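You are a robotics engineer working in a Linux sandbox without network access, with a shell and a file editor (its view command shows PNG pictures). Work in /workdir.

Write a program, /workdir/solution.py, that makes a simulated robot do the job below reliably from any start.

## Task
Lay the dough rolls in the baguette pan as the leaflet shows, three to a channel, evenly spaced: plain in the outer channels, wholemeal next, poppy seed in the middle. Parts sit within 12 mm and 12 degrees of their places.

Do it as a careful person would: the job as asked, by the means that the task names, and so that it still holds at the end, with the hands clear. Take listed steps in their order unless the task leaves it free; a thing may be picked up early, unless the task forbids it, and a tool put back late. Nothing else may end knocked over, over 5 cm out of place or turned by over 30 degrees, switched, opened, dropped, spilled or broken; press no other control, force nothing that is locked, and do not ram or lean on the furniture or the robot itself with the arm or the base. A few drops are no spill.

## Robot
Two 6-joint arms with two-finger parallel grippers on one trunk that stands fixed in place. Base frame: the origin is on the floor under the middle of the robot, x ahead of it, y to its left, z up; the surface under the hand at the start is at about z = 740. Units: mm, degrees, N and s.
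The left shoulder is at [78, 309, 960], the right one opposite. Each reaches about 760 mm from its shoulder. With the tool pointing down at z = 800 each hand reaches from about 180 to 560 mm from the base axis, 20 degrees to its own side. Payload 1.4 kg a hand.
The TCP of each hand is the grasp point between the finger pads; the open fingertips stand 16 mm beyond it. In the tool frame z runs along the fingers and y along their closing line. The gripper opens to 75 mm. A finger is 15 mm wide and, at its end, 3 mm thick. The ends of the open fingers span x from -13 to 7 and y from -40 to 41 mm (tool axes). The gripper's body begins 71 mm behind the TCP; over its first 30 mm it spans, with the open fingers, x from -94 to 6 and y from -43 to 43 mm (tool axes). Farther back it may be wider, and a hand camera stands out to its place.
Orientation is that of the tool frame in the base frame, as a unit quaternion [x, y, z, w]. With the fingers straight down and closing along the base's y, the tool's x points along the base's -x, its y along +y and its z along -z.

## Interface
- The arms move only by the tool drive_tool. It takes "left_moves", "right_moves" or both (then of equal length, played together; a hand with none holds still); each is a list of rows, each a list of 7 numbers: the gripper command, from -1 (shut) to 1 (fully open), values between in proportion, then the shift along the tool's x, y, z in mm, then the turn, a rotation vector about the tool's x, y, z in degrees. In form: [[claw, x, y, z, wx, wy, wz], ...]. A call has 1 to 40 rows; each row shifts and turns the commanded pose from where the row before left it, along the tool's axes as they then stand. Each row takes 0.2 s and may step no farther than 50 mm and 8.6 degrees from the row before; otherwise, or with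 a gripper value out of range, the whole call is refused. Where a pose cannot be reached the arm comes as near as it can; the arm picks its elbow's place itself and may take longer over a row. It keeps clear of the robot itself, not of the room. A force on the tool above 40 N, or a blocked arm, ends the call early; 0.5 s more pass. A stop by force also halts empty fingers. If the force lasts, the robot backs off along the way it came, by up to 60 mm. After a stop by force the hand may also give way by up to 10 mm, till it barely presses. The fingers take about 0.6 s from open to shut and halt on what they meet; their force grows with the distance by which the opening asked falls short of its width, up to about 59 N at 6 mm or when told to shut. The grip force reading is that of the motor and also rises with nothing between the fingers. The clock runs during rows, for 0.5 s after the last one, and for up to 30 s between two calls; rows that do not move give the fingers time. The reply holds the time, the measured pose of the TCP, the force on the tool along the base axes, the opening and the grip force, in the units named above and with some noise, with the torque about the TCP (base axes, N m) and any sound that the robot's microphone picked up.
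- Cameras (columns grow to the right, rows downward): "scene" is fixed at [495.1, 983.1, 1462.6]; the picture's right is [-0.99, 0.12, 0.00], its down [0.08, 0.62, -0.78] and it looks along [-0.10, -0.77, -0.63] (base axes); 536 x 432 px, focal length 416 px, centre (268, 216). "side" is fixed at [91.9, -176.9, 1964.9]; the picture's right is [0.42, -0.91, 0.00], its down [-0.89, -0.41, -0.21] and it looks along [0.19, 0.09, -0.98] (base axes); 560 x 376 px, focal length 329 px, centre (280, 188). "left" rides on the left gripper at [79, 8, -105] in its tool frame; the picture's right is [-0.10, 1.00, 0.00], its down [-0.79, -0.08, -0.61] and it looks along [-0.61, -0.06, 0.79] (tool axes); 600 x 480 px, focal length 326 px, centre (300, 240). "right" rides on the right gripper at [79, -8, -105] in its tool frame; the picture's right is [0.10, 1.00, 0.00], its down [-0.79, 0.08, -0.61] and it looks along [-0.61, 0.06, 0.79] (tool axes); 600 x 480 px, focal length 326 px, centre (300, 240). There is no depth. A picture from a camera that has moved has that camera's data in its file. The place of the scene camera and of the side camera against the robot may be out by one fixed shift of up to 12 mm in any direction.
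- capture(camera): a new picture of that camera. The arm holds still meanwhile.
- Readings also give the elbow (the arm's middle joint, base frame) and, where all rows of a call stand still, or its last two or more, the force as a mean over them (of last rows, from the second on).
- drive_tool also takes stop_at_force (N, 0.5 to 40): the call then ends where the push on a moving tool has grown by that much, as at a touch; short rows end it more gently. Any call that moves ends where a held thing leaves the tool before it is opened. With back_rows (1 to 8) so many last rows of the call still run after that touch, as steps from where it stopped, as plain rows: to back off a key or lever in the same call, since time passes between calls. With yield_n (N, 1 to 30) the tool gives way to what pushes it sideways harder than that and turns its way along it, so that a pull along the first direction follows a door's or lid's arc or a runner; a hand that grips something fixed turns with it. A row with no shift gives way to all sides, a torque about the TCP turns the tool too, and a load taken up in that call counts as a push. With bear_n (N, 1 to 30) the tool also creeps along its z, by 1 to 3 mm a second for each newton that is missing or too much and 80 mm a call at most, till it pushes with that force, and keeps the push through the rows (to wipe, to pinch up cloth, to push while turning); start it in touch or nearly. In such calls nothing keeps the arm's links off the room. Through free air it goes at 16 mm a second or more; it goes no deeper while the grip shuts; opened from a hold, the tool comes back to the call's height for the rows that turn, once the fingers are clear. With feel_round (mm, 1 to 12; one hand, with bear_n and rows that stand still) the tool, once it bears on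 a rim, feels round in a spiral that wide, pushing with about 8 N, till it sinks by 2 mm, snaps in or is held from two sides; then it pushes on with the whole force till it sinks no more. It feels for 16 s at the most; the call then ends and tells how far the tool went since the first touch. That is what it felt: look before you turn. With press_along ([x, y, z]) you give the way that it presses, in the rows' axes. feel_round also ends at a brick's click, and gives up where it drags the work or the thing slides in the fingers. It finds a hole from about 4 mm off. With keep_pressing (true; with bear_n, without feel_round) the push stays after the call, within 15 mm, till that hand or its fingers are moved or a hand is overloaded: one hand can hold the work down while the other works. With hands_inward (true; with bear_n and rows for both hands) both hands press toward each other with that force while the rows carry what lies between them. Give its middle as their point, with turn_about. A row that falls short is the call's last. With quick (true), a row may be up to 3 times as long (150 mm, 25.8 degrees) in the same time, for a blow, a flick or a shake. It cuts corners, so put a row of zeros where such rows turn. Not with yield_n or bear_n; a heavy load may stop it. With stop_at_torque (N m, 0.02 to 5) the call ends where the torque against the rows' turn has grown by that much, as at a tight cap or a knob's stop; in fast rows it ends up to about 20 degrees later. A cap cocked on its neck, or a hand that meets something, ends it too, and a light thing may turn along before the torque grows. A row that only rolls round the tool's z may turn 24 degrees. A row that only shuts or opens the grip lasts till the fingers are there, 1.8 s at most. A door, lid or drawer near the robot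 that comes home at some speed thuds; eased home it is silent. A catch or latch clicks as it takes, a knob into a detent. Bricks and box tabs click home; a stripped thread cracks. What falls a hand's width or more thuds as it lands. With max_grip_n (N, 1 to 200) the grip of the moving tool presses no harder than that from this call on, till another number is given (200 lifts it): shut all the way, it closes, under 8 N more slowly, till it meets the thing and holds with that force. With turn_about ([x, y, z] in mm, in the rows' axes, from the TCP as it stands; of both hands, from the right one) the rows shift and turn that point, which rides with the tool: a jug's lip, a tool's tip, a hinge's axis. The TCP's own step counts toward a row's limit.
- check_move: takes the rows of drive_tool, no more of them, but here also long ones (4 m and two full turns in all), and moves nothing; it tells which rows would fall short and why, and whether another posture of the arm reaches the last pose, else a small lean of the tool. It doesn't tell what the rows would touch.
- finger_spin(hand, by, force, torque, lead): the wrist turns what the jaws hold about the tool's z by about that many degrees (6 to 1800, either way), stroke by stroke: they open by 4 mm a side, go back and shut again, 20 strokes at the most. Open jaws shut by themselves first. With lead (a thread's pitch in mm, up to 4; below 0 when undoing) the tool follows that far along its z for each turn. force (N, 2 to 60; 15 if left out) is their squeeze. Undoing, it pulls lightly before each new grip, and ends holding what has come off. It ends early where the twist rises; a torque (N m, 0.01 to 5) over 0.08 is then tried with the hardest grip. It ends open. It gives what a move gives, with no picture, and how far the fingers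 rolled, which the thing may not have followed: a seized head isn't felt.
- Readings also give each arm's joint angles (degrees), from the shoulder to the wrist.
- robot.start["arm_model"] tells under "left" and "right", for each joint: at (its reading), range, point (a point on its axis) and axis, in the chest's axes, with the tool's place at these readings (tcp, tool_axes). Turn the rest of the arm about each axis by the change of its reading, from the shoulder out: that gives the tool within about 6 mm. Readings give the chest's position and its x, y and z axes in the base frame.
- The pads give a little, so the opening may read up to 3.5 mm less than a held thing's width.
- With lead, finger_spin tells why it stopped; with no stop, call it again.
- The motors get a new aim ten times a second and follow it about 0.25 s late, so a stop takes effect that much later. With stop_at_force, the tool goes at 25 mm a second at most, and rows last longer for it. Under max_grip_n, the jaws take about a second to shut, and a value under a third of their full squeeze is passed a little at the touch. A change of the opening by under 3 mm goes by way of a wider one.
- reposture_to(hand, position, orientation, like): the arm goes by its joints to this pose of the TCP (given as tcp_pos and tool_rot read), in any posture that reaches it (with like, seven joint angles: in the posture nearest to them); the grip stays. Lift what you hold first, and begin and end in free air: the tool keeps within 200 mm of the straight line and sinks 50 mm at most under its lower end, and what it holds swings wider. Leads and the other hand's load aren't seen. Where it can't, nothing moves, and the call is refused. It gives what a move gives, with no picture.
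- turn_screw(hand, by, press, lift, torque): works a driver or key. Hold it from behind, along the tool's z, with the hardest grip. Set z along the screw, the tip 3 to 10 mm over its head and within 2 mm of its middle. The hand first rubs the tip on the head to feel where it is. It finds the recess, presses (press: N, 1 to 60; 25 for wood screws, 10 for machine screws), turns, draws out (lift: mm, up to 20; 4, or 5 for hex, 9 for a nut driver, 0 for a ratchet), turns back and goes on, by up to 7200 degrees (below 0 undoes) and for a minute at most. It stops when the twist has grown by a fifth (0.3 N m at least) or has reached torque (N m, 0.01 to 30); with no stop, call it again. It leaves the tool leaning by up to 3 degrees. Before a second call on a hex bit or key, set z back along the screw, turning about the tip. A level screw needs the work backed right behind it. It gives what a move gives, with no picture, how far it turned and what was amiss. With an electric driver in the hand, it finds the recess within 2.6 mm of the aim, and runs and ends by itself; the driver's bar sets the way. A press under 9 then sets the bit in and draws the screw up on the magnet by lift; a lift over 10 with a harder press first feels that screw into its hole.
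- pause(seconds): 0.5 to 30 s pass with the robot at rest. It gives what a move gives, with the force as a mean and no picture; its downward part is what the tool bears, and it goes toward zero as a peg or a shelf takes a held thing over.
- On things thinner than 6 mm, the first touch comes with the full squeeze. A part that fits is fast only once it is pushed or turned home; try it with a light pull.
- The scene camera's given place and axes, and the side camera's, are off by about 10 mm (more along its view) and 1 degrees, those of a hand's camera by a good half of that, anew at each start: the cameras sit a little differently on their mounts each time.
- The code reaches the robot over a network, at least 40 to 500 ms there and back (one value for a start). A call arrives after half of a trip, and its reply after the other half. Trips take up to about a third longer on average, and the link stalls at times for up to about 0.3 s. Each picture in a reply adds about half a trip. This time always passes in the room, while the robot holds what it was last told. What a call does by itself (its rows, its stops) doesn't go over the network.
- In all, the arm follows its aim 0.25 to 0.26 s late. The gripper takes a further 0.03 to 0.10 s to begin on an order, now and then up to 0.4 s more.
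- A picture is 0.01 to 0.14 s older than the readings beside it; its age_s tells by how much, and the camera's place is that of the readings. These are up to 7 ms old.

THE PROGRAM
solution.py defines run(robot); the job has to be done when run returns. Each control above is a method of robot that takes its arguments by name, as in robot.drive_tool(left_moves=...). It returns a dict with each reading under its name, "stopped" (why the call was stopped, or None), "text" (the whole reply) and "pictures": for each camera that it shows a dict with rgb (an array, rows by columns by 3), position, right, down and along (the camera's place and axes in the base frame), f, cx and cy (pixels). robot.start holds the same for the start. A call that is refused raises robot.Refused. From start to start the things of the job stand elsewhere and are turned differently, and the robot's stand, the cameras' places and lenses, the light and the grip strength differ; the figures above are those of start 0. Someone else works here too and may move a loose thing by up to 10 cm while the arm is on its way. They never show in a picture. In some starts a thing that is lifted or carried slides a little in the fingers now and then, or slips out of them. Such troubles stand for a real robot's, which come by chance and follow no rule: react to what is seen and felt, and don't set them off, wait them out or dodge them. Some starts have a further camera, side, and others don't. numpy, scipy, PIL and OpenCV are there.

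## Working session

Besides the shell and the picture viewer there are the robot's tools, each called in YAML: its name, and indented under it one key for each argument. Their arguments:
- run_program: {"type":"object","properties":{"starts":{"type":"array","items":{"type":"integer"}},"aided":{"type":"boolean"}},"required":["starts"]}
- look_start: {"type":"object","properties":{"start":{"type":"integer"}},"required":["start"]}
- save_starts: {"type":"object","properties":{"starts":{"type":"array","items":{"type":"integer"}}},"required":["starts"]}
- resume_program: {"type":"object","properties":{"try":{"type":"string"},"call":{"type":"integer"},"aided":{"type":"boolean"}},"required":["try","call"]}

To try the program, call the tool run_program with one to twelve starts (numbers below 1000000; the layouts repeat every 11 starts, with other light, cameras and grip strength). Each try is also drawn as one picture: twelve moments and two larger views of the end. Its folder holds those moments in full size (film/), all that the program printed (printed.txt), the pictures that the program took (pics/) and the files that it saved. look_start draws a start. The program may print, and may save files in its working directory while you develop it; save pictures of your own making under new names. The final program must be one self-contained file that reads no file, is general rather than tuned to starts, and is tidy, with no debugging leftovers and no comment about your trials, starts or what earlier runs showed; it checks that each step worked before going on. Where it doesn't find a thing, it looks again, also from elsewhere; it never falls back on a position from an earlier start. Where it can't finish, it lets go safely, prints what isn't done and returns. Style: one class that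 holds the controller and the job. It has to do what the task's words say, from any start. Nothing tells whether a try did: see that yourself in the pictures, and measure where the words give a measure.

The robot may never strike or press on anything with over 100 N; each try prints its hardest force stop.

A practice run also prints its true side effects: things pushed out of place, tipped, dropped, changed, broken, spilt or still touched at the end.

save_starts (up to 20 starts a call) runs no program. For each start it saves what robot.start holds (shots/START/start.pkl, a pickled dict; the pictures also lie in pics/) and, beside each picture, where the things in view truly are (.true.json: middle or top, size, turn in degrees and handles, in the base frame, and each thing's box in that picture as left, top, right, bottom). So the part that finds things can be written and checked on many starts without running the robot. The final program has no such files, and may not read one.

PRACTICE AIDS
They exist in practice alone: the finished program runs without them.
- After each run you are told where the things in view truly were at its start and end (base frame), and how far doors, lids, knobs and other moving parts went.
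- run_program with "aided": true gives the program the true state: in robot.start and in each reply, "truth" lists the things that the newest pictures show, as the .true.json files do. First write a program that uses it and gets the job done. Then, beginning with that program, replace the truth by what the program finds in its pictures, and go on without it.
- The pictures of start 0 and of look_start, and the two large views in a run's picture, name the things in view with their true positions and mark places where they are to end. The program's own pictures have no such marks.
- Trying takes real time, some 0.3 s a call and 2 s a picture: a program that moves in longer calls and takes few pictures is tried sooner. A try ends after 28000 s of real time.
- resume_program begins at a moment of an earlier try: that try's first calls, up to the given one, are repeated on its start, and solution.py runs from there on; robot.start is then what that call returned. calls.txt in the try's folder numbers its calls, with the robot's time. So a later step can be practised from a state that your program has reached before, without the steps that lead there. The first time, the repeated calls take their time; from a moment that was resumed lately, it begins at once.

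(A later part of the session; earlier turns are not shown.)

```bash
cd /workdir && ls && wc -l src/* && cat build.sh && cat src/geo.py src/vis.py
```

```text
arm.py
bench.pkl
build.sh
cal.py
cal2.py
cal3.py
cams7.pkl
ed.py
exp6.py
exp7.py
exp8.py
exp9.py
eyes.pkl
final.py
m.py
mos.py
o1.txt
o2.txt
off.py
old
pics
replay.py
runs
see.py
shots
sm.py
solution.py
src
start0
stats.pkl
stats0.pkl
stats6.pkl
t_a.py
t_b.py
t_c.py
t_c2.py
t_d.py
t_e.py
t_f.py
t_fing.py
t_g.py
t_h.py
t_leaf.py
t_p.py
t_plat.py
t_s.py
t_shape.py
t_top.py
tr.py
v
var1.py
  119 src/c1.py
  230 src/c2.py
  105 src/c3.py
   98 src/c4.py
  170 src/c5.py
  172 src/c6.py
   77 src/dev.py
   74 src/edge.py
  194 src/find.py
  125 src/geo.py
   11 src/log.py
    1 src/order
   89 src/plan.py
   86 src/shapes.py
   76 src/vis.py
 1627 total
#!/bin/bash
cd /workdir/src; cat $(for f in $(cat order); do echo $f.py; done) > ../final.py; cd ..
if [ "$1" = final ]; then cp final.py solution.py; else cat final.py src/dev.py $1 > solution.py; fi
python3 -c "import ast;ast.parse(open('solution.py').read())"
from itertools import product
from types import SimpleNamespace

import cv2
import numpy as np
from scipy.optimize import linear_sum_assignment
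from scipy.spatial.transform import Rotation

X, Y, Z = 0, 1, 2
DEG = np.pi / 180

# The arms. Joints: swing, shoulder, elbow, wrist pitch, wrist yaw, tool roll.
SIDES = {"left": 1.0, "right": -1.0}
SHOULDER = np.array([60.0, 300.0, 960.0])
SHOULDER_OUT, UPPER_ARM, FOREARM, WRIST, TOOL = 20.0, 264.0, (-60.0, 0.0, 245.0), 74.0, (44.0, 0.0, 166.3)
JOINT_LOW = np.array([-140, -80, 20, -84, -80, -110]) * DEG
JOINT_HIGH = np.array([140, 112, 170, 84, 80, 110]) * DEG
JOINT_PLAY = np.array([0.25, 0.3, 1.0, 0.8, 0.6, 0.87]) * DEG
LOADED_PLAY = np.array([0, 1.7, 0, 0.25, 0, 0]) * DEG


def shift(x=0.0, y=0.0, z=0.0):
    """Pure translations as 4 x 4 poses; like all the geometry here it broadcasts over arrays."""
    x, y, z = np.broadcast_arrays(x, y, z)
    pose = np.zeros(x.shape + (4, 4)) + np.eye(4)
    pose[..., X, 3], pose[..., Y, 3], pose[..., Z, 3] = x, y, z
    return pose


def spin(axis, angle):
    """Pure rotations about a coordinate axis."""
    pose = np.zeros(np.shape(angle) + (4, 4)) + np.eye(4)
    i, j = (axis + 1) % 3, (axis + 2) % 3
    pose[..., i, i] = pose[..., j, j] = np.cos(angle)
    pose[..., j, i], pose[..., i, j] = np.sin(angle), -np.sin(angle)
    return pose


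def pose_from(values):
    """The pose for [x, y, z, yaw, pitch, roll]."""
    x, y, z, yaw, pitch, roll = np.moveaxis(np.asarray(values, float), -1, 0)
    return shift(x, y, z) @ spin(Z, yaw) @ spin(Y, pitch) @ spin(X, roll)


def values_of(pose):
    return np.r_[pose[:3, 3], Rotation.from_matrix(pose[:3, :3]).as_euler("ZYX")]


def carry(pose, points):
    return points @ np.swapaxes(pose[..., :3, :3], -1, -2) + pose[..., None, :3, 3]


def step_between(start, end):
    """Shift and rotation vector (degrees) from one pose to another, in the axes of the first."""
    step = np.linalg.inv(start) @ end
    return np.r_[step[:3, 3], Rotation.from_matrix(step[:3, :3]).as_rotvec(degrees=True)]


def blend(start, end, share):
    step = step_between(start, end) * share
    pose = shift(*step[:3])
    pose[:3, :3] = Rotation.from_rotvec(step[3:], degrees=True).as_matrix()
    return start @ pose


def pointing_down(yaw=0.0, lean=0.0, pitch=0.0):
    """The tool turned by yaw from straight down, then leant about its x and pitched about its y."""
    return spin(Z, yaw) @ spin(Y, np.pi) @ spin(X, lean) @ spin(Y, pitch)


def forward(hand, joints):
    q = np.moveaxis(joints, -1, 0)
    return (shift(*SHOULDER * [1, SIDES[hand], 1]) @ spin(Z, q[0]) @ shift(SHOULDER_OUT) @ spin(Y, q[1])
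            @ shift(z=UPPER_ARM) @ spin(Y, q[2]) @ shift(*FOREARM) @ spin(Y, q[3]) @ shift(z=WRIST)
            @ spin(X, q[4]) @ spin(Z, q[5]) @ shift(*TOOL))


def inverse(hand, pose):
    """The joints for tool poses, NaN where the arm is too short."""
    x, y, z = np.moveaxis((pose @ shift(*-np.array(TOOL)))[..., :3, 3] - SHOULDER * [1, SIDES[hand], 1], -1, 0)
    swing = np.arctan2(y, x)
    m = spin(Z, -swing) @ pose
    pitch = np.arctan2(m[..., 0, 2], m[..., 2, 2]) % (2 * np.pi)
    out, up = np.hypot(x, y) - SHOULDER_OUT - WRIST * np.sin(pitch), z - WRIST * np.cos(pitch)
    fore = np.linalg.norm(FOREARM)
    cosine = (out ** 2 + up ** 2 - UPPER_ARM ** 2 - fore ** 2) / (2 * UPPER_ARM * fore)
    bend = np.arccos(np.where(np.abs(cosine) < 1, cosine, np.nan))
    shoulder = np.arctan2(out, up) - np.arctan2(fore * np.sin(bend), UPPER_ARM + fore * cosine)
    elbow = bend - np.arctan2(FOREARM[X], FOREARM[Z])
    return np.stack([swing, shoulder, elbow, pitch - shoulder - elbow, -np.arcsin(np.clip(m[..., 1, 2], -1, 1)),
                     np.arctan2(m[..., 1, 0], m[..., 1, 1])], -1)


def joint_margin(joints):
    """How far the joints are from their nearest limit; negative where they are beyond it or NaN."""
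    return np.nan_to_num(np.minimum(joints - JOINT_LOW, JOINT_HIGH - joints).min(-1), nan=-1.0)


def read_joints(hand, reply):
    angles, mirror = reply[hand + "_joint angles"], -SIDES[hand]
    return np.array([mirror * angles[0], angles[1], angles[3], angles[4], mirror * (angles[5] - 90),
                     mirror * angles[6]]) * DEG


def read_pose(hand, reply):
    pose = shift(*reply[hand + "_tcp_pos"])
    pose[:3, :3] = Rotation.from_quat(reply[hand + "_tool_rot"]).as_matrix()
    return pose


def rows_along(hand, path, claw, stride=45.0):
    """Rows for drive_tool that follow a list of joint sets, straight in joint space."""
    rows = []
    for start, end in zip(path, path[1:]):
        count = 1
        while True:
            poses = forward(hand, np.linspace(start, end, count + 1))
            steps = np.array([step_between(a, b) for a, b in zip(poses, poses[1:])])
            excess = max(np.linalg.norm(steps[:, :3], axis=1).max() / stride,
                         np.linalg.norm(steps[:, 3:], axis=1).max() / 8.4)
            if excess <= 1:
                break
            count = max(count + 1, int(count * excess))
        rows += [[claw, *step] for step in steps.tolist()]
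    return rows


def view_of(picture):
    """A picture made ready for measuring, with the camera's pose as the robot gives it."""
    eye = shift(*picture["position"])
    eye[:3, :3] = Rotation.from_matrix(np.array([picture[k] for k in ("right", "down", "along")]).T).as_matrix()
    return SimpleNamespace(rgb=cv2.GaussianBlur(picture["rgb"].astype(np.float32), (0, 0), 0.6), eye=eye,
                           focal=picture["f"], middle=np.array([picture["cx"], picture["cy"]]) - 0.5)


def project(view, points):
    """Pixels of points that are given in the camera's frame."""
    return points[..., :2] / np.maximum(points[..., 2:], 1.0) * view.focal + view.middle


def sample(image, pixels, outside=0):
    flat = pixels.reshape(len(pixels), -1, 2).astype(np.float32)
    if len(flat) > 30000:
        return np.concatenate([sample(image, part, outside) for part in np.array_split(pixels, 2)])
    values = cv2.remap(image, flat, None, cv2.INTER_LINEAR, borderValue=(outside,) * 3)
    return values.reshape(pixels.shape[:-1] + image.shape[2:])


def hull_of(view, pose, piece):
    """The corners of a convex piece's outline, in its own frame, with their depths and pixels."""
    seen = carry(pose, piece)
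    ahead = seen[:, Z] > 25
    if ahead.sum() < 3:
        return None
    pixels = project(view, seen[ahead])
    order = cv2.convexHull(pixels.astype(np.float32), returnPoints=False).ravel()
    return piece[ahead][order], seen[ahead][order, Z], pixels[order]


def paint(mask, pixels, rim=0):
    corners = np.round(pixels * 4).astype(np.int32)
    cv2.fillConvexPoly(mask, corners, 1, shift=2)
    if rim:
        cv2.polylines(mask, [corners], True, 1, 2 * rim, shift=2)


def stretches(hull, pitch=2.0, count=5):
    """Cuts an outline into short stretches of `count` pixels each.

    Returns each stretch's middle on the thing, and the pixels and outward normals along it."""
    corners, depths, pixels = (np.concatenate([a, a[:1]]) for a in hull)
    along = np.r_[0, np.cumsum(np.linalg.norm(np.diff(pixels, axis=0), axis=1))]
    total = max(int(along[-1] / pitch / count), 3) * count
    at = (np.arange(total) + 0.5) * along[-1] / total
    table = np.c_[pixels, corners / depths[:, None], 1 / depths]
    table = np.stack([np.interp(at, along, column) for column in table.T], -1)
    tangents = np.roll(table[:, :2], -1, 0) - np.roll(table[:, :2], 1, 0)
    normals = tangents[:, ::-1] * [1, -1] / (np.linalg.norm(tangents, axis=1, keepdims=True) + 1e-9)
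    points = (table[:, 2:5] / table[:, 5:])[count // 2::count]
    return points, table[:, :2].reshape(-1, count, 2), normals.reshape(-1, count, 2)


def cover(view, pose, pieces, hidden, rim=3):
    """Adds a thing to the mask of what is hidden; returns its pieces' outlines."""
    hulls = [hull for hull in (hull_of(view, pose, piece) for piece in pieces) if hull is not None]
    for hull in hulls:
        paint(hidden, hull[2], rim)
    return hulls


def outline(view, pose, pieces, hidden, pitch=2.0):
    """The stretches of a thing's outline, and which are in sight; the thing is then added to the mask."""
    hulls = cover(view, pose, pieces, hidden, rim=0)
    if not hulls:
        return np.zeros((0, 3)), np.zeros((0, 5, 2)), np.zeros((0, 5, 2)), np.zeros(0, bool)
    points, pixels, normals = (np.concatenate(parts) for parts in zip(*(stretches(hull, pitch) for hull in hulls)))
    free = sample(hidden, np.round(pixels + 2 * normals), outside=1).max(1) == 0
    free &= np.all((pixels > 3) & (pixels < np.array(hidden.shape[::-1]) - 4), axis=(1, 2))
    for hull in hulls:
        paint(hidden, hull[2], rim=3)
    return points, pixels, normals, free
```

```bash
cd /workdir && cat src/shapes.py src/edge.py src/plan.py
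```

```text
# ---- The things, each in its own frame. A roll's x is its axis; the pan's x runs across its channels.

TABLE = 740.0
KINDS = ("plain", "wholemeal", "poppy")
RECIPE = ("plain", "wholemeal", "poppy", "wholemeal", "plain")
PLACES_ALONG = (190.0, -190.0, 0.0)
ROLL_HALF, ROLL_WIDE, ROLL_HIGH, ROLL_FLAT = 80.0, 17.95, 16.7, 13.3
PAN_HALF, PAN_BAR, PAN_RAIL, PAN_FLOOR, CHANNEL, CHANNEL_RADIUS = (205.0, 301.0), 9.0, 32.0, 6.0, 78.0, 43.0
BOARD_HALF, BOARD_TOP, BOARD_BESIDE_PAN = (237.5, 94.0), 12.0, (55.0, 440.0)
LEAFLET_FOOT, LEAFLET_HALF, LEAFLET_SLOPE, LEAFLET_TOP = 220.0, 235.0, 1.5, 320.0
PLATFORM = np.array([[-120.0, -430.0, 782.0], [153.0, 430.0, 893.0]])
GUARD_MARGIN = 12.0

# A finger, section by section: z in the tool frame, the two ends of its width along x, its thickness.
FINGER = np.array([[16, 3.5, -6.5, 1.2], [12, 7, -9, 2.2], [-2, 7, -21, 5], [-20, 6.5, -36, 10.2],
                   [-52, 6, -80, 24], [-71, 2, -94, 26]])
FINGERTIP = FINGER[0, 0]


def grid(*axes):
    return np.stack(np.meshgrid(*axes, indexing="ij"), -1).reshape(-1, len(axes)).astype(float)


def span(half, count=13):
    return np.linspace(-half, half, count)


def girth(along):
    """A roll's thickness at a place along its axis, as a share of that at its middle."""
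    return (1 - np.minimum(np.abs(along) / ROLL_HALF, 1) ** 2.6) ** 0.555


def roll_skin(along):
    """Rings of points round a roll: ellipses with a flat underside."""
    around, size = np.arange(48) * np.pi / 24, girth(along)[:, None]
    return np.stack(np.broadcast_arrays(along[:, None], ROLL_WIDE * size * np.cos(around),
                                        np.maximum(ROLL_HIGH * size * np.sin(around), -ROLL_FLAT)), -1)


def pan_height(across):
    off_middle = (across + CHANNEL / 2) % CHANNEL - CHANNEL / 2
    sheet = PAN_FLOOR + CHANNEL_RADIUS - np.sqrt(CHANNEL_RADIUS ** 2 - off_middle ** 2)
    return np.where(np.abs(across) > 2.5 * CHANNEL, PAN_RAIL, sheet)


def over_pan(points):
    return np.all(np.abs(points[..., :2]) < PAN_HALF, axis=-1)


def behind_pan(points, eye):
    """Which points the pan's ridges hide from an eye, all in the pan's frame."""
    ways = (eye - points) / np.linalg.norm(eye - points, axis=1, keepdims=True)
    rays = points[:, None] + ways[:, None] * np.arange(6, 70, 4)[:, None]
    return (over_pan(rays) & (rays[..., Z] < pan_height(rays[..., X]) + 1.5)).any(1)


def pieces_of(kind):
    """Convex pieces, as clouds of points, that make up a thing's outline."""
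    if kind in KINDS:
        return [roll_skin(ROLL_HALF * np.cos(np.linspace(0, np.pi, 41))).reshape(-1, 3)]
    if kind == "board":
        return [grid(span(BOARD_HALF[X]), span(BOARD_HALF[Y]), [0, BOARD_TOP])]
    width, length = PAN_HALF
    pieces = [grid(span(width), span(length), [0, PAN_BAR])]
    pieces += [grid([side * 2.5 * CHANNEL, side * width], span(length), [0, PAN_RAIL]) for side in (1, -1)]
    for ridge in np.arange(-1.5, 2) * CHANNEL:
        for flanks in ([-9, -1, 1, 9], [-23, -9, 9, 23]):
            corners = grid(ridge + np.array(flanks), span(length - 6))
            pieces.append(np.c_[corners, pan_height(corners[:, X])])
    return pieces


def finger_pieces(gap):
    pieces = []
    for side in (1, -1):
        rings = [np.array([[front, gap / 2, z], [front, gap / 2 + thick, z], [back, gap / 2, z],
                           [back, gap / 2 + min(thick, 2 + thick / 2), z]]) * [1, side, 1]
                 for z, front, back, thick in FINGER]
        pieces += [np.r_[a, b] for a, b in zip(rings, rings[1:])]
    return pieces


def gripper_body(gap):
    return grid(np.linspace(-94, 6, 6), span(max(46, gap / 2 + 27), 7), [-101, -57])


def ramp(values, low, high):
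    return np.clip((values - low) / (high - low), 0, 1)


def warmth_of(colour):
    return (colour[..., 0] - colour[..., 2]) / (colour.sum(-1) + 20)


def edge_scores(view, kind, pixels, normals, reach):
    """How much each pixel step along the normals, from -reach to reach, looks like the rim of such a thing."""
    steps = np.arange(-reach - 9, reach + 10) + 0.4 * (kind == "poppy")
    strips = sample(view.rgb, pixels[:, :, None] + normals[:, :, None] * steps[:, None])
    colour, grain = strips.mean(1), strips.mean(-1).std(1)

    def band(values, first, last):
        return sum(values[:, 9 + step:][:, :2 * reach + 1] for step in range(first, last + 1)) / (last + 1 - first)

    def rise(values):
        return 2 * (band(values, 1, 2) - band(values, -2, -1))

    level = band(colour.mean(-1), -7, 7) / 2 + colour.mean((1, 2))[:, None] / 2 + 25
    light, warmth = rise(colour.mean(-1)) / level, rise(colour[..., 0] - colour[..., 2]) / level
    warm_inside, warm_outside = (ramp(warmth_of(band(colour, *ends)), 0.06, 0.12) for ends in ((-9, -2), (2, 7)))
    speckled = ramp(band(grain, -9, -2) / level, 0.03, 0.06)
    lighter, warmer = np.maximum(light, 0), np.maximum(warmth, 0)
    if kind == "pan":
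        scores = (5 * warmer * warm_outside + 1.5 * lighter * (reach < 10)) * (1 - 0.7 * warm_inside)
    elif kind == "board":
        scores = 4 * np.maximum(light + warmth / 2, 0) * warm_inside * warm_outside
    elif kind == "fingers":
        scores = 4 * np.hypot(lighter, warmer)
    elif kind == "poppy":
        scores = speckled * (20 * np.maximum(rise(warmth_of(strips).mean(1)), 0) + 1.5 * np.abs(light)
                             + 4 * np.maximum(-rise(grain), 0) / level)
    else:
        right_colour = 0.3 + 0.7 * warm_inside if kind == "wholemeal" else 1 - 0.85 * warm_inside
        scores = 6 * np.hypot(light, 1.5 * warmth) * right_colour * (1 - 0.8 * speckled)
    return np.log1p(scores)


def nearest_edges(scores, spread):
    """The best edge on each profile near its middle: its offset in pixels and its strength."""
    reach = scores.shape[1] // 2
    offsets = np.arange(1 - reach, reach)
    before, here, after = scores[:, :-2], scores[:, 1:-1], scores[:, 2:]
    weighted = here * (here >= before) * (here >= after) * np.exp(-0.5 * (offsets / spread) ** 2)
    rows, best = np.arange(len(scores)), weighted.argmax(1)
    before, here, after = before[rows, best], here[rows, best], after[rows, best]
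    fine = np.clip((after - before) / (2 * (2 * here - before - after) + 1e-6), -0.5, 0.5)
    return offsets[best] + fine, np.where(weighted[rows, best] > 0, here, 0.0)


def likeliest_shift(scores, effects, rng):
    """Random search for the unit-normal error whose `effects` (pixels a profile) put most profiles on edges."""
    reach = scores.shape[1] // 2
    rows = np.arange(len(scores))
    _, strengths, axes = np.linalg.svd(effects, full_matrices=False)
    axes = axes[:max(int((strengths > 0.7 * np.sqrt(len(scores))).sum()), 1)]
    effects = effects @ axes.T
    sizes = np.sqrt((effects ** 2).mean(0))
    blur = max(np.linalg.norm(sizes) / 3, 1.5)
    tries = np.r_[np.zeros((1, len(axes))), rng.normal(size=(1500, len(axes))) * 1.2]
    while True:
        soft = cv2.GaussianBlur(cv2.dilate(scores, np.ones((1, 2 * int(blur / 2) + 1))), (0, 1), blur / 2)
        soft = np.pad(soft - soft.mean(1, keepdims=True), ((0, 0), (1, 1)))
        columns = np.clip(np.round(tries @ effects.T).astype(int) + reach + 1, 0, 2 * reach + 2)
        merit = 0.4 * soft[rows, columns].sum(1) - 0.5 * (tries ** 2).sum(1)
        tries = tries[np.argsort(-merit)[:25]]
        if blur <= 1.5:
            return tries[0] @ axes
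        tries = np.r_[tries, tries.repeat(24, 0) + rng.normal(size=(600, len(axes))) * np.minimum(blur / 2 / sizes, 0.6)]
        blur = max(blur * 0.6, 1.5)


# ---- Shapes and costs for planning.

HOVER, DEPTH, GRIP_FORCE, OPENING = 75.0, 7.0, 12.0, 9.0
UPRIGHT_GAP = 31.8
PARK = np.array([55, -10, 95, 80, 0, 0]) * DEG
# Where a hand first looks from: swing, reach and height of the wrist's line, outward tilt, tool roll, finger gap.
STATIONS = [(20, 330, 1020, 8, 100, 75), (5, 310, 1030, 8, 0, 8), (-22, 400, 1000, 12, -105, 75),
            (0, 370, 1020, 12, -85, 40), (25, 400, 1000, 12, -60, 75), (15, 500, 980, 15, 10, 8)]


def station(hand, swing, reach, height, tilt, roll):
    side = SIDES[hand]
    return (shift(SHOULDER[X], side * SHOULDER[Y], height) @ spin(Z, side * swing * DEG) @ shift(reach)
            @ spin(Y, np.pi - tilt * DEG) @ spin(Z, side * roll * DEG) @ shift(TOOL[X]))


def postures(rng, count=16000):
    """Random postures with the hand camera above the table."""
    joints = rng.uniform([-65, -30, 25, 110, -45, -105], [65, 85, 140, 200, 45, 105], (count, 6)) * DEG
    joints[:, 3] -= joints[:, 1] + joints[:, 2]
    height = forward("left", joints)[:, Z, 3]
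    return joints[(joint_margin(joints) > 4 * DEG) & (height > 825) & (height < 1050)]


def gripper_points(gap):
    """Points all over the hand, from the fingertips back: x, y, z and the room that each one needs."""
    points = []
    for z in (16, 12, 8, 3, -2, -8, -14, -20, -28, -36, -44, -52):
        front, back, thick = (np.interp(-z, -FINGER[:, 0], column) for column in FINGER.T[1:])
        for share in np.linspace(0, 1, 3 if z > -20 else 5):
            outer = thick + share * min(0, 2 - thick / 2)
            points += [[front + share * (back - front), side * (gap / 2 + out), z]
                       for side in (1, -1) for out in ([outer, 0] if z > 10 else [outer])]
    wrist = carry(spin(Z, np.arange(8) * np.pi / 4), grid([42], [0], [-140, -200, -260])).reshape(-1, 3) - [TOOL[X], 0, 0]
    points = np.r_[points, gripper_body(gap), wrist, grid([66, 92], span(20, 3), [-120, -91])]
    return np.c_[points, np.interp(-points[:, Z], [-16, -8, 10, 57], [0, 0.5, 2.5, 4])]


def off_platform(points):
    return np.maximum(PLATFORM[0] - points, points - PLATFORM[1]).max(-1)


def room_above(heights, poses, points):
    """How much room the points, at each pose, have beyond what they need."""
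    places = carry(poses, points[:, :3])
    return np.minimum(places[..., Z] - height_at(heights, places) - points[:, 3], off_platform(places) - 3).min(-1)


def slant_cost(poses):
    """The cost of a tool that leans across the roll or is pitched along it."""
    lean, pitch = (np.arcsin(np.clip(poses[..., Z, axis], -1, 1)) / DEG for axis in (Y, X))
    return np.where(poses[..., Z, Z] < -0.45, (lean / 16) ** 2 + (pitch / 22) ** 2, np.inf)


def strain_cost(joints):
    margin = joint_margin(joints) / DEG
    return np.where(margin > 2.0, 6 / np.maximum(margin, 1), np.inf)


def chances(belief):
    weights = np.exp(belief - belief.max())
    return weights / weights.sum()


def chance_near(belief, tilt, within):
    return chances(belief)[np.abs(wrapped(TILTS - tilt)) <= within].sum()


def righting_cost(belief, turns):
    """How much work a roll will still be after it is laid down turned by these angles about its axis."""
    tilts = np.abs(wrapped(np.add.outer(turns, TILTS))) / DEG
    return (12 * ramp(tilts, 6, 24) + tilts / 4) @ chances(belief)


def settled(belief, turn):
    """The belief about a roll's tilt after it has been turned by an angle and let go."""
    tilts = wrapped(TILTS + turn)
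    rights_itself = chances(belief) * (1 - ramp(np.abs(tilts), 12 * DEG, 30 * DEG))
    spread = np.exp(-0.5 * (wrapped(TILTS[:, None] - tilts) / (18 * DEG)) ** 2)
    upright = np.exp(tilt_prior(0, 3 * DEG, 0.02))
    return np.log(rights_itself.sum() * upright + (spread / spread.sum(0)) @ (chances(belief) - rights_itself) + 1e-4)


def breadth(direction):
    """How wide a roll looks from a direction, counted round its axis from above."""
    across = np.stack([np.cos(direction), np.sin(direction)], -1)
    return np.ptp(across @ roll_skin(np.zeros(1))[0, :, 1:].T, axis=-1)
```

```bash
cd /workdir && cat src/find.py src/c1.py
```

```text
# ---- Finding things anew.

def blur(image, sigma):
    return cv2.GaussianBlur(image, (0, 0), sigma)


def in_sight(view, points):
    """The pixels of points in the room, and which of them the hand does not hide."""
    seen = carry(np.linalg.inv(view.eye), points.reshape(-1, 3)).reshape(points.shape)
    pixels = project(view, seen)
    return pixels, (sample(view.hand_mask, pixels, outside=1) == 0) & (seen[..., Z] > 30)


def find_pan(views):
    """Where the grey pan on the warm-coloured table best matches a map of the views; None if nowhere."""
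    step = 5.0
    xs, ys = np.arange(-100, 1000, step), np.arange(-800, 800, step)
    points = grid(xs, ys, [TABLE + 20]).reshape(len(xs), len(ys), 3)
    total, count = 0.0, 1e-3
    for view in views:
        pixels, visible = in_sight(view, points)
        visible &= np.linalg.norm(points - view.eye[:3, 3], axis=-1) < 600
        warmth = warmth_of(sample(blur(view.rgb, 2), pixels))
        total, count = total + visible * np.clip((warmth - 0.1) / 0.06, -1, 1), count + visible
    warm = (total / count).astype(np.float32)
    cells = grid(span(400, 161), span(400, 161), [0])
    best = []
    for yaw in np.arange(-24, 25, 3) * DEG:
        x, y, _ = carry(spin(Z, -yaw), cells).T
        on_pan = (np.abs(x) < PAN_HALF[X]) & (np.abs(y) < PAN_HALF[Y])
        around = (np.abs(x - 40) < PAN_HALF[X] + 40) & (np.abs(y) > LEAFLET_HALF) & (np.abs(y) < PAN_HALF[Y] + 60)
        pattern = np.where(on_pan, np.where(np.abs(y) > LEAFLET_HALF, -1.0, -0.2), around)
        match = cv2.filter2D(warm, -1, pattern.reshape(161, 161).astype(np.float32), borderType=cv2.BORDER_CONSTANT)
        i, j = np.unravel_index(match.argmax(), match.shape)
        best.append((match[i, j] / np.abs(pattern).sum(), xs[i], ys[j], yaw))
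    merit, x, y, yaw = max(best)
    return shift(x, y, TABLE) @ spin(Z, yaw) if merit > 0.35 else None


def edge_field(view):
    """For each pixel, the direction of the edge there as a doubled angle, as long as that edge is distinct."""
    light = np.log(view.rgb.mean(-1) + 20)
    speckle = np.sqrt(blur((light - blur(light, 2)) ** 2, 2))
    logs = np.log(blur(cv2.medianBlur(view.rgb, 5), 1) + 20)
    layers = np.dstack([logs.mean(-1), 2.5 * (logs[..., 0] - logs[..., 2]), 2 * speckle])
    down, right = np.gradient(layers, axis=(0, 1))
    field = np.dstack([(down ** 2 - right ** 2).sum(-1), -2 * (right * down).sum(-1)])
    return blur(field, 1.5) / (blur((right ** 2 + down ** 2).sum(-1), 1.5)[..., None] + 0.025 ** 2)


def roll_guesses(view):
    """Poses at which a roll's outline would run along edges of the picture, best first."""
    places = grid(np.arange(120, 900, 6), np.arange(-750, 750, 6), [TABLE + 21])
    rays = places - view.eye[:3, 3]
    ranges = np.linalg.norm(rays, axis=1)
    places = places[in_sight(view, places[:, None])[1][:, 0] & (ranges < 480) & (-rays[:, Z] > 0.5 * ranges)]
    if not len(places):
        return np.zeros((0, 4, 4))
    field, middles = edge_field(view), carry(np.linalg.inv(view.eye), places).astype(np.float32)
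    along = np.array([-80, -75, -66, -54, -38, -14, 14, 38, 54, 66, 75, 80])
    rim = np.c_[np.r_[along, along[-2::-1]], 17.3 * np.r_[girth(along), -girth(along[-2::-1])]].astype(np.float32)
    guesses = []
    for yaw in np.arange(0, 180, 6) * DEG:
        axis = (np.array([np.cos(yaw), np.sin(yaw), 0]) @ view.eye[:3, :3]).astype(np.float32)
        across = np.cross(axis, middles)
        across /= np.linalg.norm(across, axis=1, keepdims=True)
        corners = project(view, middles[:, None] + rim[:, :1] * axis + rim[:, 1:] * across[:, None])
        pixels, (right, down) = (corners[:, 1:] + corners[:, :-1]) / 2, np.moveaxis(np.diff(corners, axis=1), -1, 0)
        visible = sample(view.hand_mask, pixels, outside=1) == 0
        edges = sample(field, pixels)
        fit = (edges[..., 0] * (right ** 2 - down ** 2) + edges[..., 1] * 2 * right * down) / (right ** 2 + down ** 2)
        merit = (fit * visible).sum(1) / (visible.sum(1) + 3) * (visible.mean(1) > 0.7)
        guesses.append(np.c_[merit, places, np.full(len(places), yaw)][merit > 0.25])
    guesses = np.concatenate(guesses)
    _, x, y, z, yaw = guesses[np.argsort(-guesses[:, 0])].T
    return shift(x, y, z) @ spin(Z, yaw)


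def kind_seen(view, pose):
    """The kind of roll that the picture's colours show at a pose; None if it is too hidden or fits none."""
    pixels, visible = in_sight(view, carry(pose, grid(span(52, 53), span(6, 7), [0])).reshape(53, 7, 3))
    rings = sample(view.rgb, pixels)[visible.all(1)]
    if len(rings) < 15:
        return None
    light, colour = rings.mean(-1), np.median(rings, axis=(0, 1))
    speckle = np.median(np.abs(light[3:] - light[:-3])) / (light.mean() + 10)
    warmth = warmth_of(colour)
    return "poppy" if speckle > 0.08 else "wholemeal" if warmth > 0.11 else "plain"


def roll_gap(pose, other):
    """About how much room there is between the rolls at two poses; negative where they overlap."""
    along = span(66, 12)
    spines = [carry(p, along[:, None] * [1, 0, 0]) for p in (pose, other)]
    reach = ROLL_WIDE * (girth(along)[:, None] + girth(along))
    return (np.linalg.norm(spines[0][..., :, None, :] - spines[1][..., None, :, :], axis=-1) - reach).min((-1, -2))


def without(things, others):
    return [thing for thing in things if not any(thing is other for other in others)]


def whole_outline(sight):
    """Whether a roll's outline was found all round, toward both its ends too."""
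    along = sight.points[:, X]
    ends = [sight.found[along * side > 45] for side in (1, -1)]
    return sight.found.mean() > 0.72 and all(end.sum() >= max(3, 0.55 * len(end)) for end in ends)


def sight_quality(view, eyes, points, radius):
    """How good a sight, from 0 to 1, a camera like this view's has from these poses of a ball round each point."""
    seen = carry(np.linalg.inv(eyes), points).reshape(-1, len(points), 3)
    ranges, above = (values.reshape(-1, len(points)) for values in (
        np.linalg.norm(seen, axis=-1), eyes[..., None, Z, 3] - points[:, Z]))
    clear = (sample(view.free, project(view, seen)) * ranges / view.focal > radius) & (seen[..., Z] > 60)
    quality = clear * ramp(ranges, 500, 300) * ramp(above / ranges, 0.4, 0.85)
    return quality.reshape(eyes.shape[:-2] + (len(points),))


def tilt_evidence(view, sight, tilt):
    """The log-likelihood of each of TILTS, from how wide a roll looks and where its flat side shows."""
    own = sight.effects[:, 6 * sight.thing.block:][:, :5]
    normals = own[:, :3] @ pose_from([0, 0, 0, *tilt])[:3, :3]
    rings = roll_skin(sight.points[:, X])[..., 1:]
    turned = np.einsum("ni,tij->tnj", normals[:, 1:], spin(X, np.r_[tilt[2], TILTS] - tilt[2])[:, 1:3, 1:3])
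    reach = np.einsum("tnj,nkj->tnk", turned, rings).max(-1)
    spread = max(2.5, 2.0 * np.linalg.norm(normals, axis=1).mean())
    scores = edge_scores(view, sight.thing.kind, sight.pixels, sight.normals, int(2 * spread) + 4)
    misses, strengths = nearest_edges(scores, spread)
    noise = TILT_NOISE[sight.thing.kind]
    slack = np.c_[own * spreads(1.2, [0.5, 1.0, 0])[:5], np.full(len(own), 0.5 * noise)] / noise
    misses, trust = (misses - reach[1:] + reach[0]) / noise, np.clip(strengths - 0.3, 0, 1) * 0.4
    left = misses / 4
    for _ in range(5):
        weighted = slack * (trust / (1 + left ** 2 / 2))[..., None]
        errors = np.linalg.solve(np.eye(6) + slack.T @ weighted, np.einsum("tni,tn->ti", weighted, misses)[..., None])
        left = misses - errors[..., 0] @ slack.T
    evidence = -(trust * np.log1p(left ** 2 / 2)).sum(1) - (errors ** 2).sum((1, 2)) / 2
    return np.logaddexp(evidence - evidence.max(), -6.0)


def tilt_prior(middle, spread, doubt):
    """A log-belief over TILTS: near the given tilt but for some doubt."""
    near = np.exp(-0.5 * (wrapped(TILTS - middle) / spread) ** 2)
    return np.log((1 - doubt) * near / near.sum() + doubt / len(TILTS))


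def wrapped(angle, period=2 * np.pi):
    return (angle + period / 2) % period - period / 2


TILTS = np.arange(-180, 180, 4) * DEG
# Where a roll may lie, in the pan's frame.
SPOTS = grid(np.arange(-190, 400, 30), span(555, 38), [20])
SPOTS = SPOTS[(SPOTS[:, X] < LEAFLET_FOOT) | (np.abs(SPOTS[:, Y]) > LEAFLET_HALF)]
TILT_NOISE = {"plain": 0.4, "wholemeal": 0.35, "poppy": 0.9}


# ---- A height map of what stands on the table.

MAP_CORNER, MAP_STEP, MAP_SHAPE = np.array([60.0, -800.0]), 1.5, (620, 1066)


def height_at(heights, points):
    cells = np.clip(np.round((points[..., :2] - MAP_CORNER) / MAP_STEP).astype(int), 0, np.array(MAP_SHAPE) - 1)
    return heights[cells[..., X], cells[..., Y]]


def stamp(heights, pose, half, profile):
    """Raises the map to profile(x, y), given in the frame of a thing at this pose, within its half sizes."""
    corners = (carry(pose, grid(span(half[X], 2), span(half[Y], 2), [0]))[:, :2] - MAP_CORNER) / MAP_STEP
    low, high = (np.clip(ends.astype(int), 0, MAP_SHAPE) for ends in (corners.min(0), corners.max(0) + 2))
    patch = heights[low[X]:high[X], low[Y]:high[Y]]
    cells = grid(np.arange(low[X], high[X]), np.arange(low[Y], high[Y])) * MAP_STEP + MAP_CORNER
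    x, y = np.linalg.solve(pose[:2, :2], (cells - pose[:2, 3]).T)
    tops = np.where((np.abs(x) < half[X]) & (np.abs(y) < half[Y]), pose[Z, 3] + pose[Z, X] * x + profile(x, y), 0)
    np.maximum(patch, tops.reshape(patch.shape), out=patch)


def roll_top(x, y):
    square = (ROLL_WIDE * girth(x)) ** 2 - y ** 2
    return np.where(square > 0, np.sqrt(np.abs(square)), -np.inf)


def resting(heights, x, y, yaw):
    """The height and pitch at which a roll comes to lie at a place, and whether the ground there is even."""
    along, slopes = span(76, 39), span(0.3, 61)
    ground = height_at(heights, carry(shift(x, y) @ spin(Z, yaw), grid(along, [-6, 0, 6], [0]))).reshape(-1, 3)
    floor = (ground - [1, 0, 1]).max(1) + np.minimum(ROLL_HIGH * girth(along), ROLL_FLAT)
    middles = (floor - slopes[:, None] * along).max(1)
    best = (middles + np.abs(slopes)).argmin()
    return middles[best], -np.arctan(slopes[best]), np.ptp(ground[5:-5]) < 2


def spreads(mm, degrees):
    return np.r_[np.broadcast_to(mm, 3), np.broadcast_to(degrees, 3) * DEG]


def joint_loads(joints):
    """The pull of gravity on each joint, about 1 with the arm stretched out level."""
    _, shoulder, elbow, wrist, yaw, roll = np.moveaxis(joints, -1, 0)
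    hand = np.sin(shoulder + elbow + wrist) * np.cos(yaw)
    fore = 0.7 * np.sin(shoulder + elbow - 0.24) + 0.3 * hand
    return np.stack([0 * yaw, 0.5 * np.sin(shoulder) + 0.5 * fore, fore, hand, np.sin(yaw), 0 * roll], -1)


def joint_errors(joints, errors):
    offset, flex, drift, _ = np.moveaxis(errors, -2, 0)
    return offset + flex * joint_loads(joints) + drift


# An arm's errors: its joints' offsets, their flex under load, what changes with posture, and the camera's mount.
ARM_SPREADS = [np.array([1.2, 1.5, 1.5, 2, 2, 2.5]) * DEG, np.array([0.01, 1.2, 0.7, 0.8, 0.5, 0.01]) * DEG,
               np.array([0.25, 0.25, 0.3, 0.4, 0.4, 0.5]) * DEG, spreads(5.0, 0.5)]
MOST_TRIES, MOST_LOOKS, MOST_SEARCHES, MOST_STEPS = 9, 4, 40, 200
EDGE_NOISE = {"pan": 2.0, "board": 2.5, "fingers": 4.0, "poppy": 1.8, "plain": 1.2, "wholemeal": 1.2}


class Baker:
    """Both arms' controller, and the job of filling the pan."""

    def __init__(self, robot):
        self.robot = robot
        self.reply = robot.start
        self.rng = np.random.default_rng(0)
        self.mean, self.cov, self.free_blocks = np.zeros((0, 6)), np.zeros((0, 0)), []
        self.pan, self.boards, self.rolls = None, [], []
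        self.unseen, self.last_view = np.ones(len(SPOTS)), None
        self.arms = {}
        for hand in SIDES:
            joints = read_joints(hand, robot.start)
            self.arms[hand] = SimpleNamespace(
                aim=joints, gap=75.0, held=None, seen_at=joints,
                mount=np.linalg.inv(read_pose(hand, robot.start)) @ view_of(robot.start["pictures"][hand]).eye,
                blocks=[self.new_block(np.zeros(6), spread) for spread in ARM_SPREADS])
            self.arms[hand].open_view = self.view_from(hand, robot.start["pictures"][hand])

    # ---- What is known: one joint Gaussian over the arms' errors and the poses of all things, six numbers a block.

    def new_block(self, values, spread):
        if not self.free_blocks:
            self.free_blocks.append(len(self.mean))
            self.mean, self.cov = np.pad(self.mean, ((0, 1), (0, 0))), np.pad(self.cov, (0, 6))
        block = self.free_blocks.pop()
        self.set_block(block, values, spread)
        return block

    def set_block(self, block, values, spread):
        index = np.arange(6) + 6 * block
        self.mean[block] = values
        self.cov[index], self.cov[:, index] = 0, 0
        self.cov[index, index] = np.asarray(spread) ** 2

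    def new_thing(self, kind, values, spread, **more):
        return SimpleNamespace(kind=kind, pieces=pieces_of(kind), block=self.new_block(values, spread), **more)

    def forget(self, thing):
        self.rolls = without(self.rolls, [thing])
        self.free_blocks.append(thing.block)

    def spread_of(self, thing):
        return np.sqrt(np.diag(self.cov)).reshape(-1, 6)[thing.block]

    def pose_of(self, thing):
        return pose_from(self.mean[thing.block])

    def level_pose(self, roll):
        return pose_from(self.mean[roll.block] * [1, 1, 1, 1, 1, 0])

    def constrain(self, thing, entries, values, spread, base=None):
        """Takes in that some entries of a thing's pose, less those of a base thing, have these values."""
        rows = np.eye(len(self.cov))[6 * thing.block + np.array(entries)]
        if base:
            rows -= np.eye(len(self.cov))[6 * base.block + np.array(entries)]
        gain = self.cov @ rows.T @ np.linalg.inv(rows @ self.cov @ rows.T + np.diag(np.square(spread)))
        self.mean = self.mean + (gain @ (values - rows @ self.mean.ravel())).reshape(-1, 6)
        self.cov = self.cov - gain @ rows @ self.cov

    def tool(self, hand, joints=None):
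        """Where the tool truly is, now or at other readings of the joints."""
        joints = read_joints(hand, self.reply) if joints is None else joints
        return forward(hand, joints + joint_errors(joints, self.mean[self.arms[hand].blocks]))

    def joints_for(self, hand, pose):
        """What the joints have to read for the tool to be truly at a pose."""
        joints, errors = inverse(hand, pose), self.mean[self.arms[hand].blocks]
        return joints - joint_errors(joints - joint_errors(joints, errors), errors)

    def drift(self, hand, joints):
        """Forgets the part of the joints' errors that changes from posture to posture."""
        arm = self.arms[hand]
        moved = np.abs(joints - arm.seen_at)
        keep = np.exp(-moved / (20 * DEG) - moved.max() / (90 * DEG) - 0.03)
        index = np.arange(6) + 6 * arm.blocks[2]
        self.mean[arm.blocks[2]] *= keep
        self.cov[index] *= keep[:, None]
        self.cov[:, index] *= keep
        self.cov[index, index] += ARM_SPREADS[2] ** 2 * (1 - keep ** 2)
        arm.seen_at = joints

    def heights(self, rolls=()):
        """The height map of the table with the pan, the leaflet behind it, the boards and these rolls."""
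        heights, pan = np.full(MAP_SHAPE, TABLE, np.float32), self.pose_of(self.pan)
        stamp(heights, pan, PAN_HALF, lambda x, y: pan_height(x))
        stamp(heights, pan @ shift(LEAFLET_FOOT + 150), (150, LEAFLET_HALF),
              lambda x, y: np.minimum((x + 150) * LEAFLET_SLOPE, LEAFLET_TOP))
        for board in self.boards:
            stamp(heights, self.pose_of(board), BOARD_HALF, lambda x, y: BOARD_TOP)
        for roll in rolls:
            stamp(heights, self.level_pose(roll), (ROLL_HALF, ROLL_WIDE), roll_top)
        return heights
```

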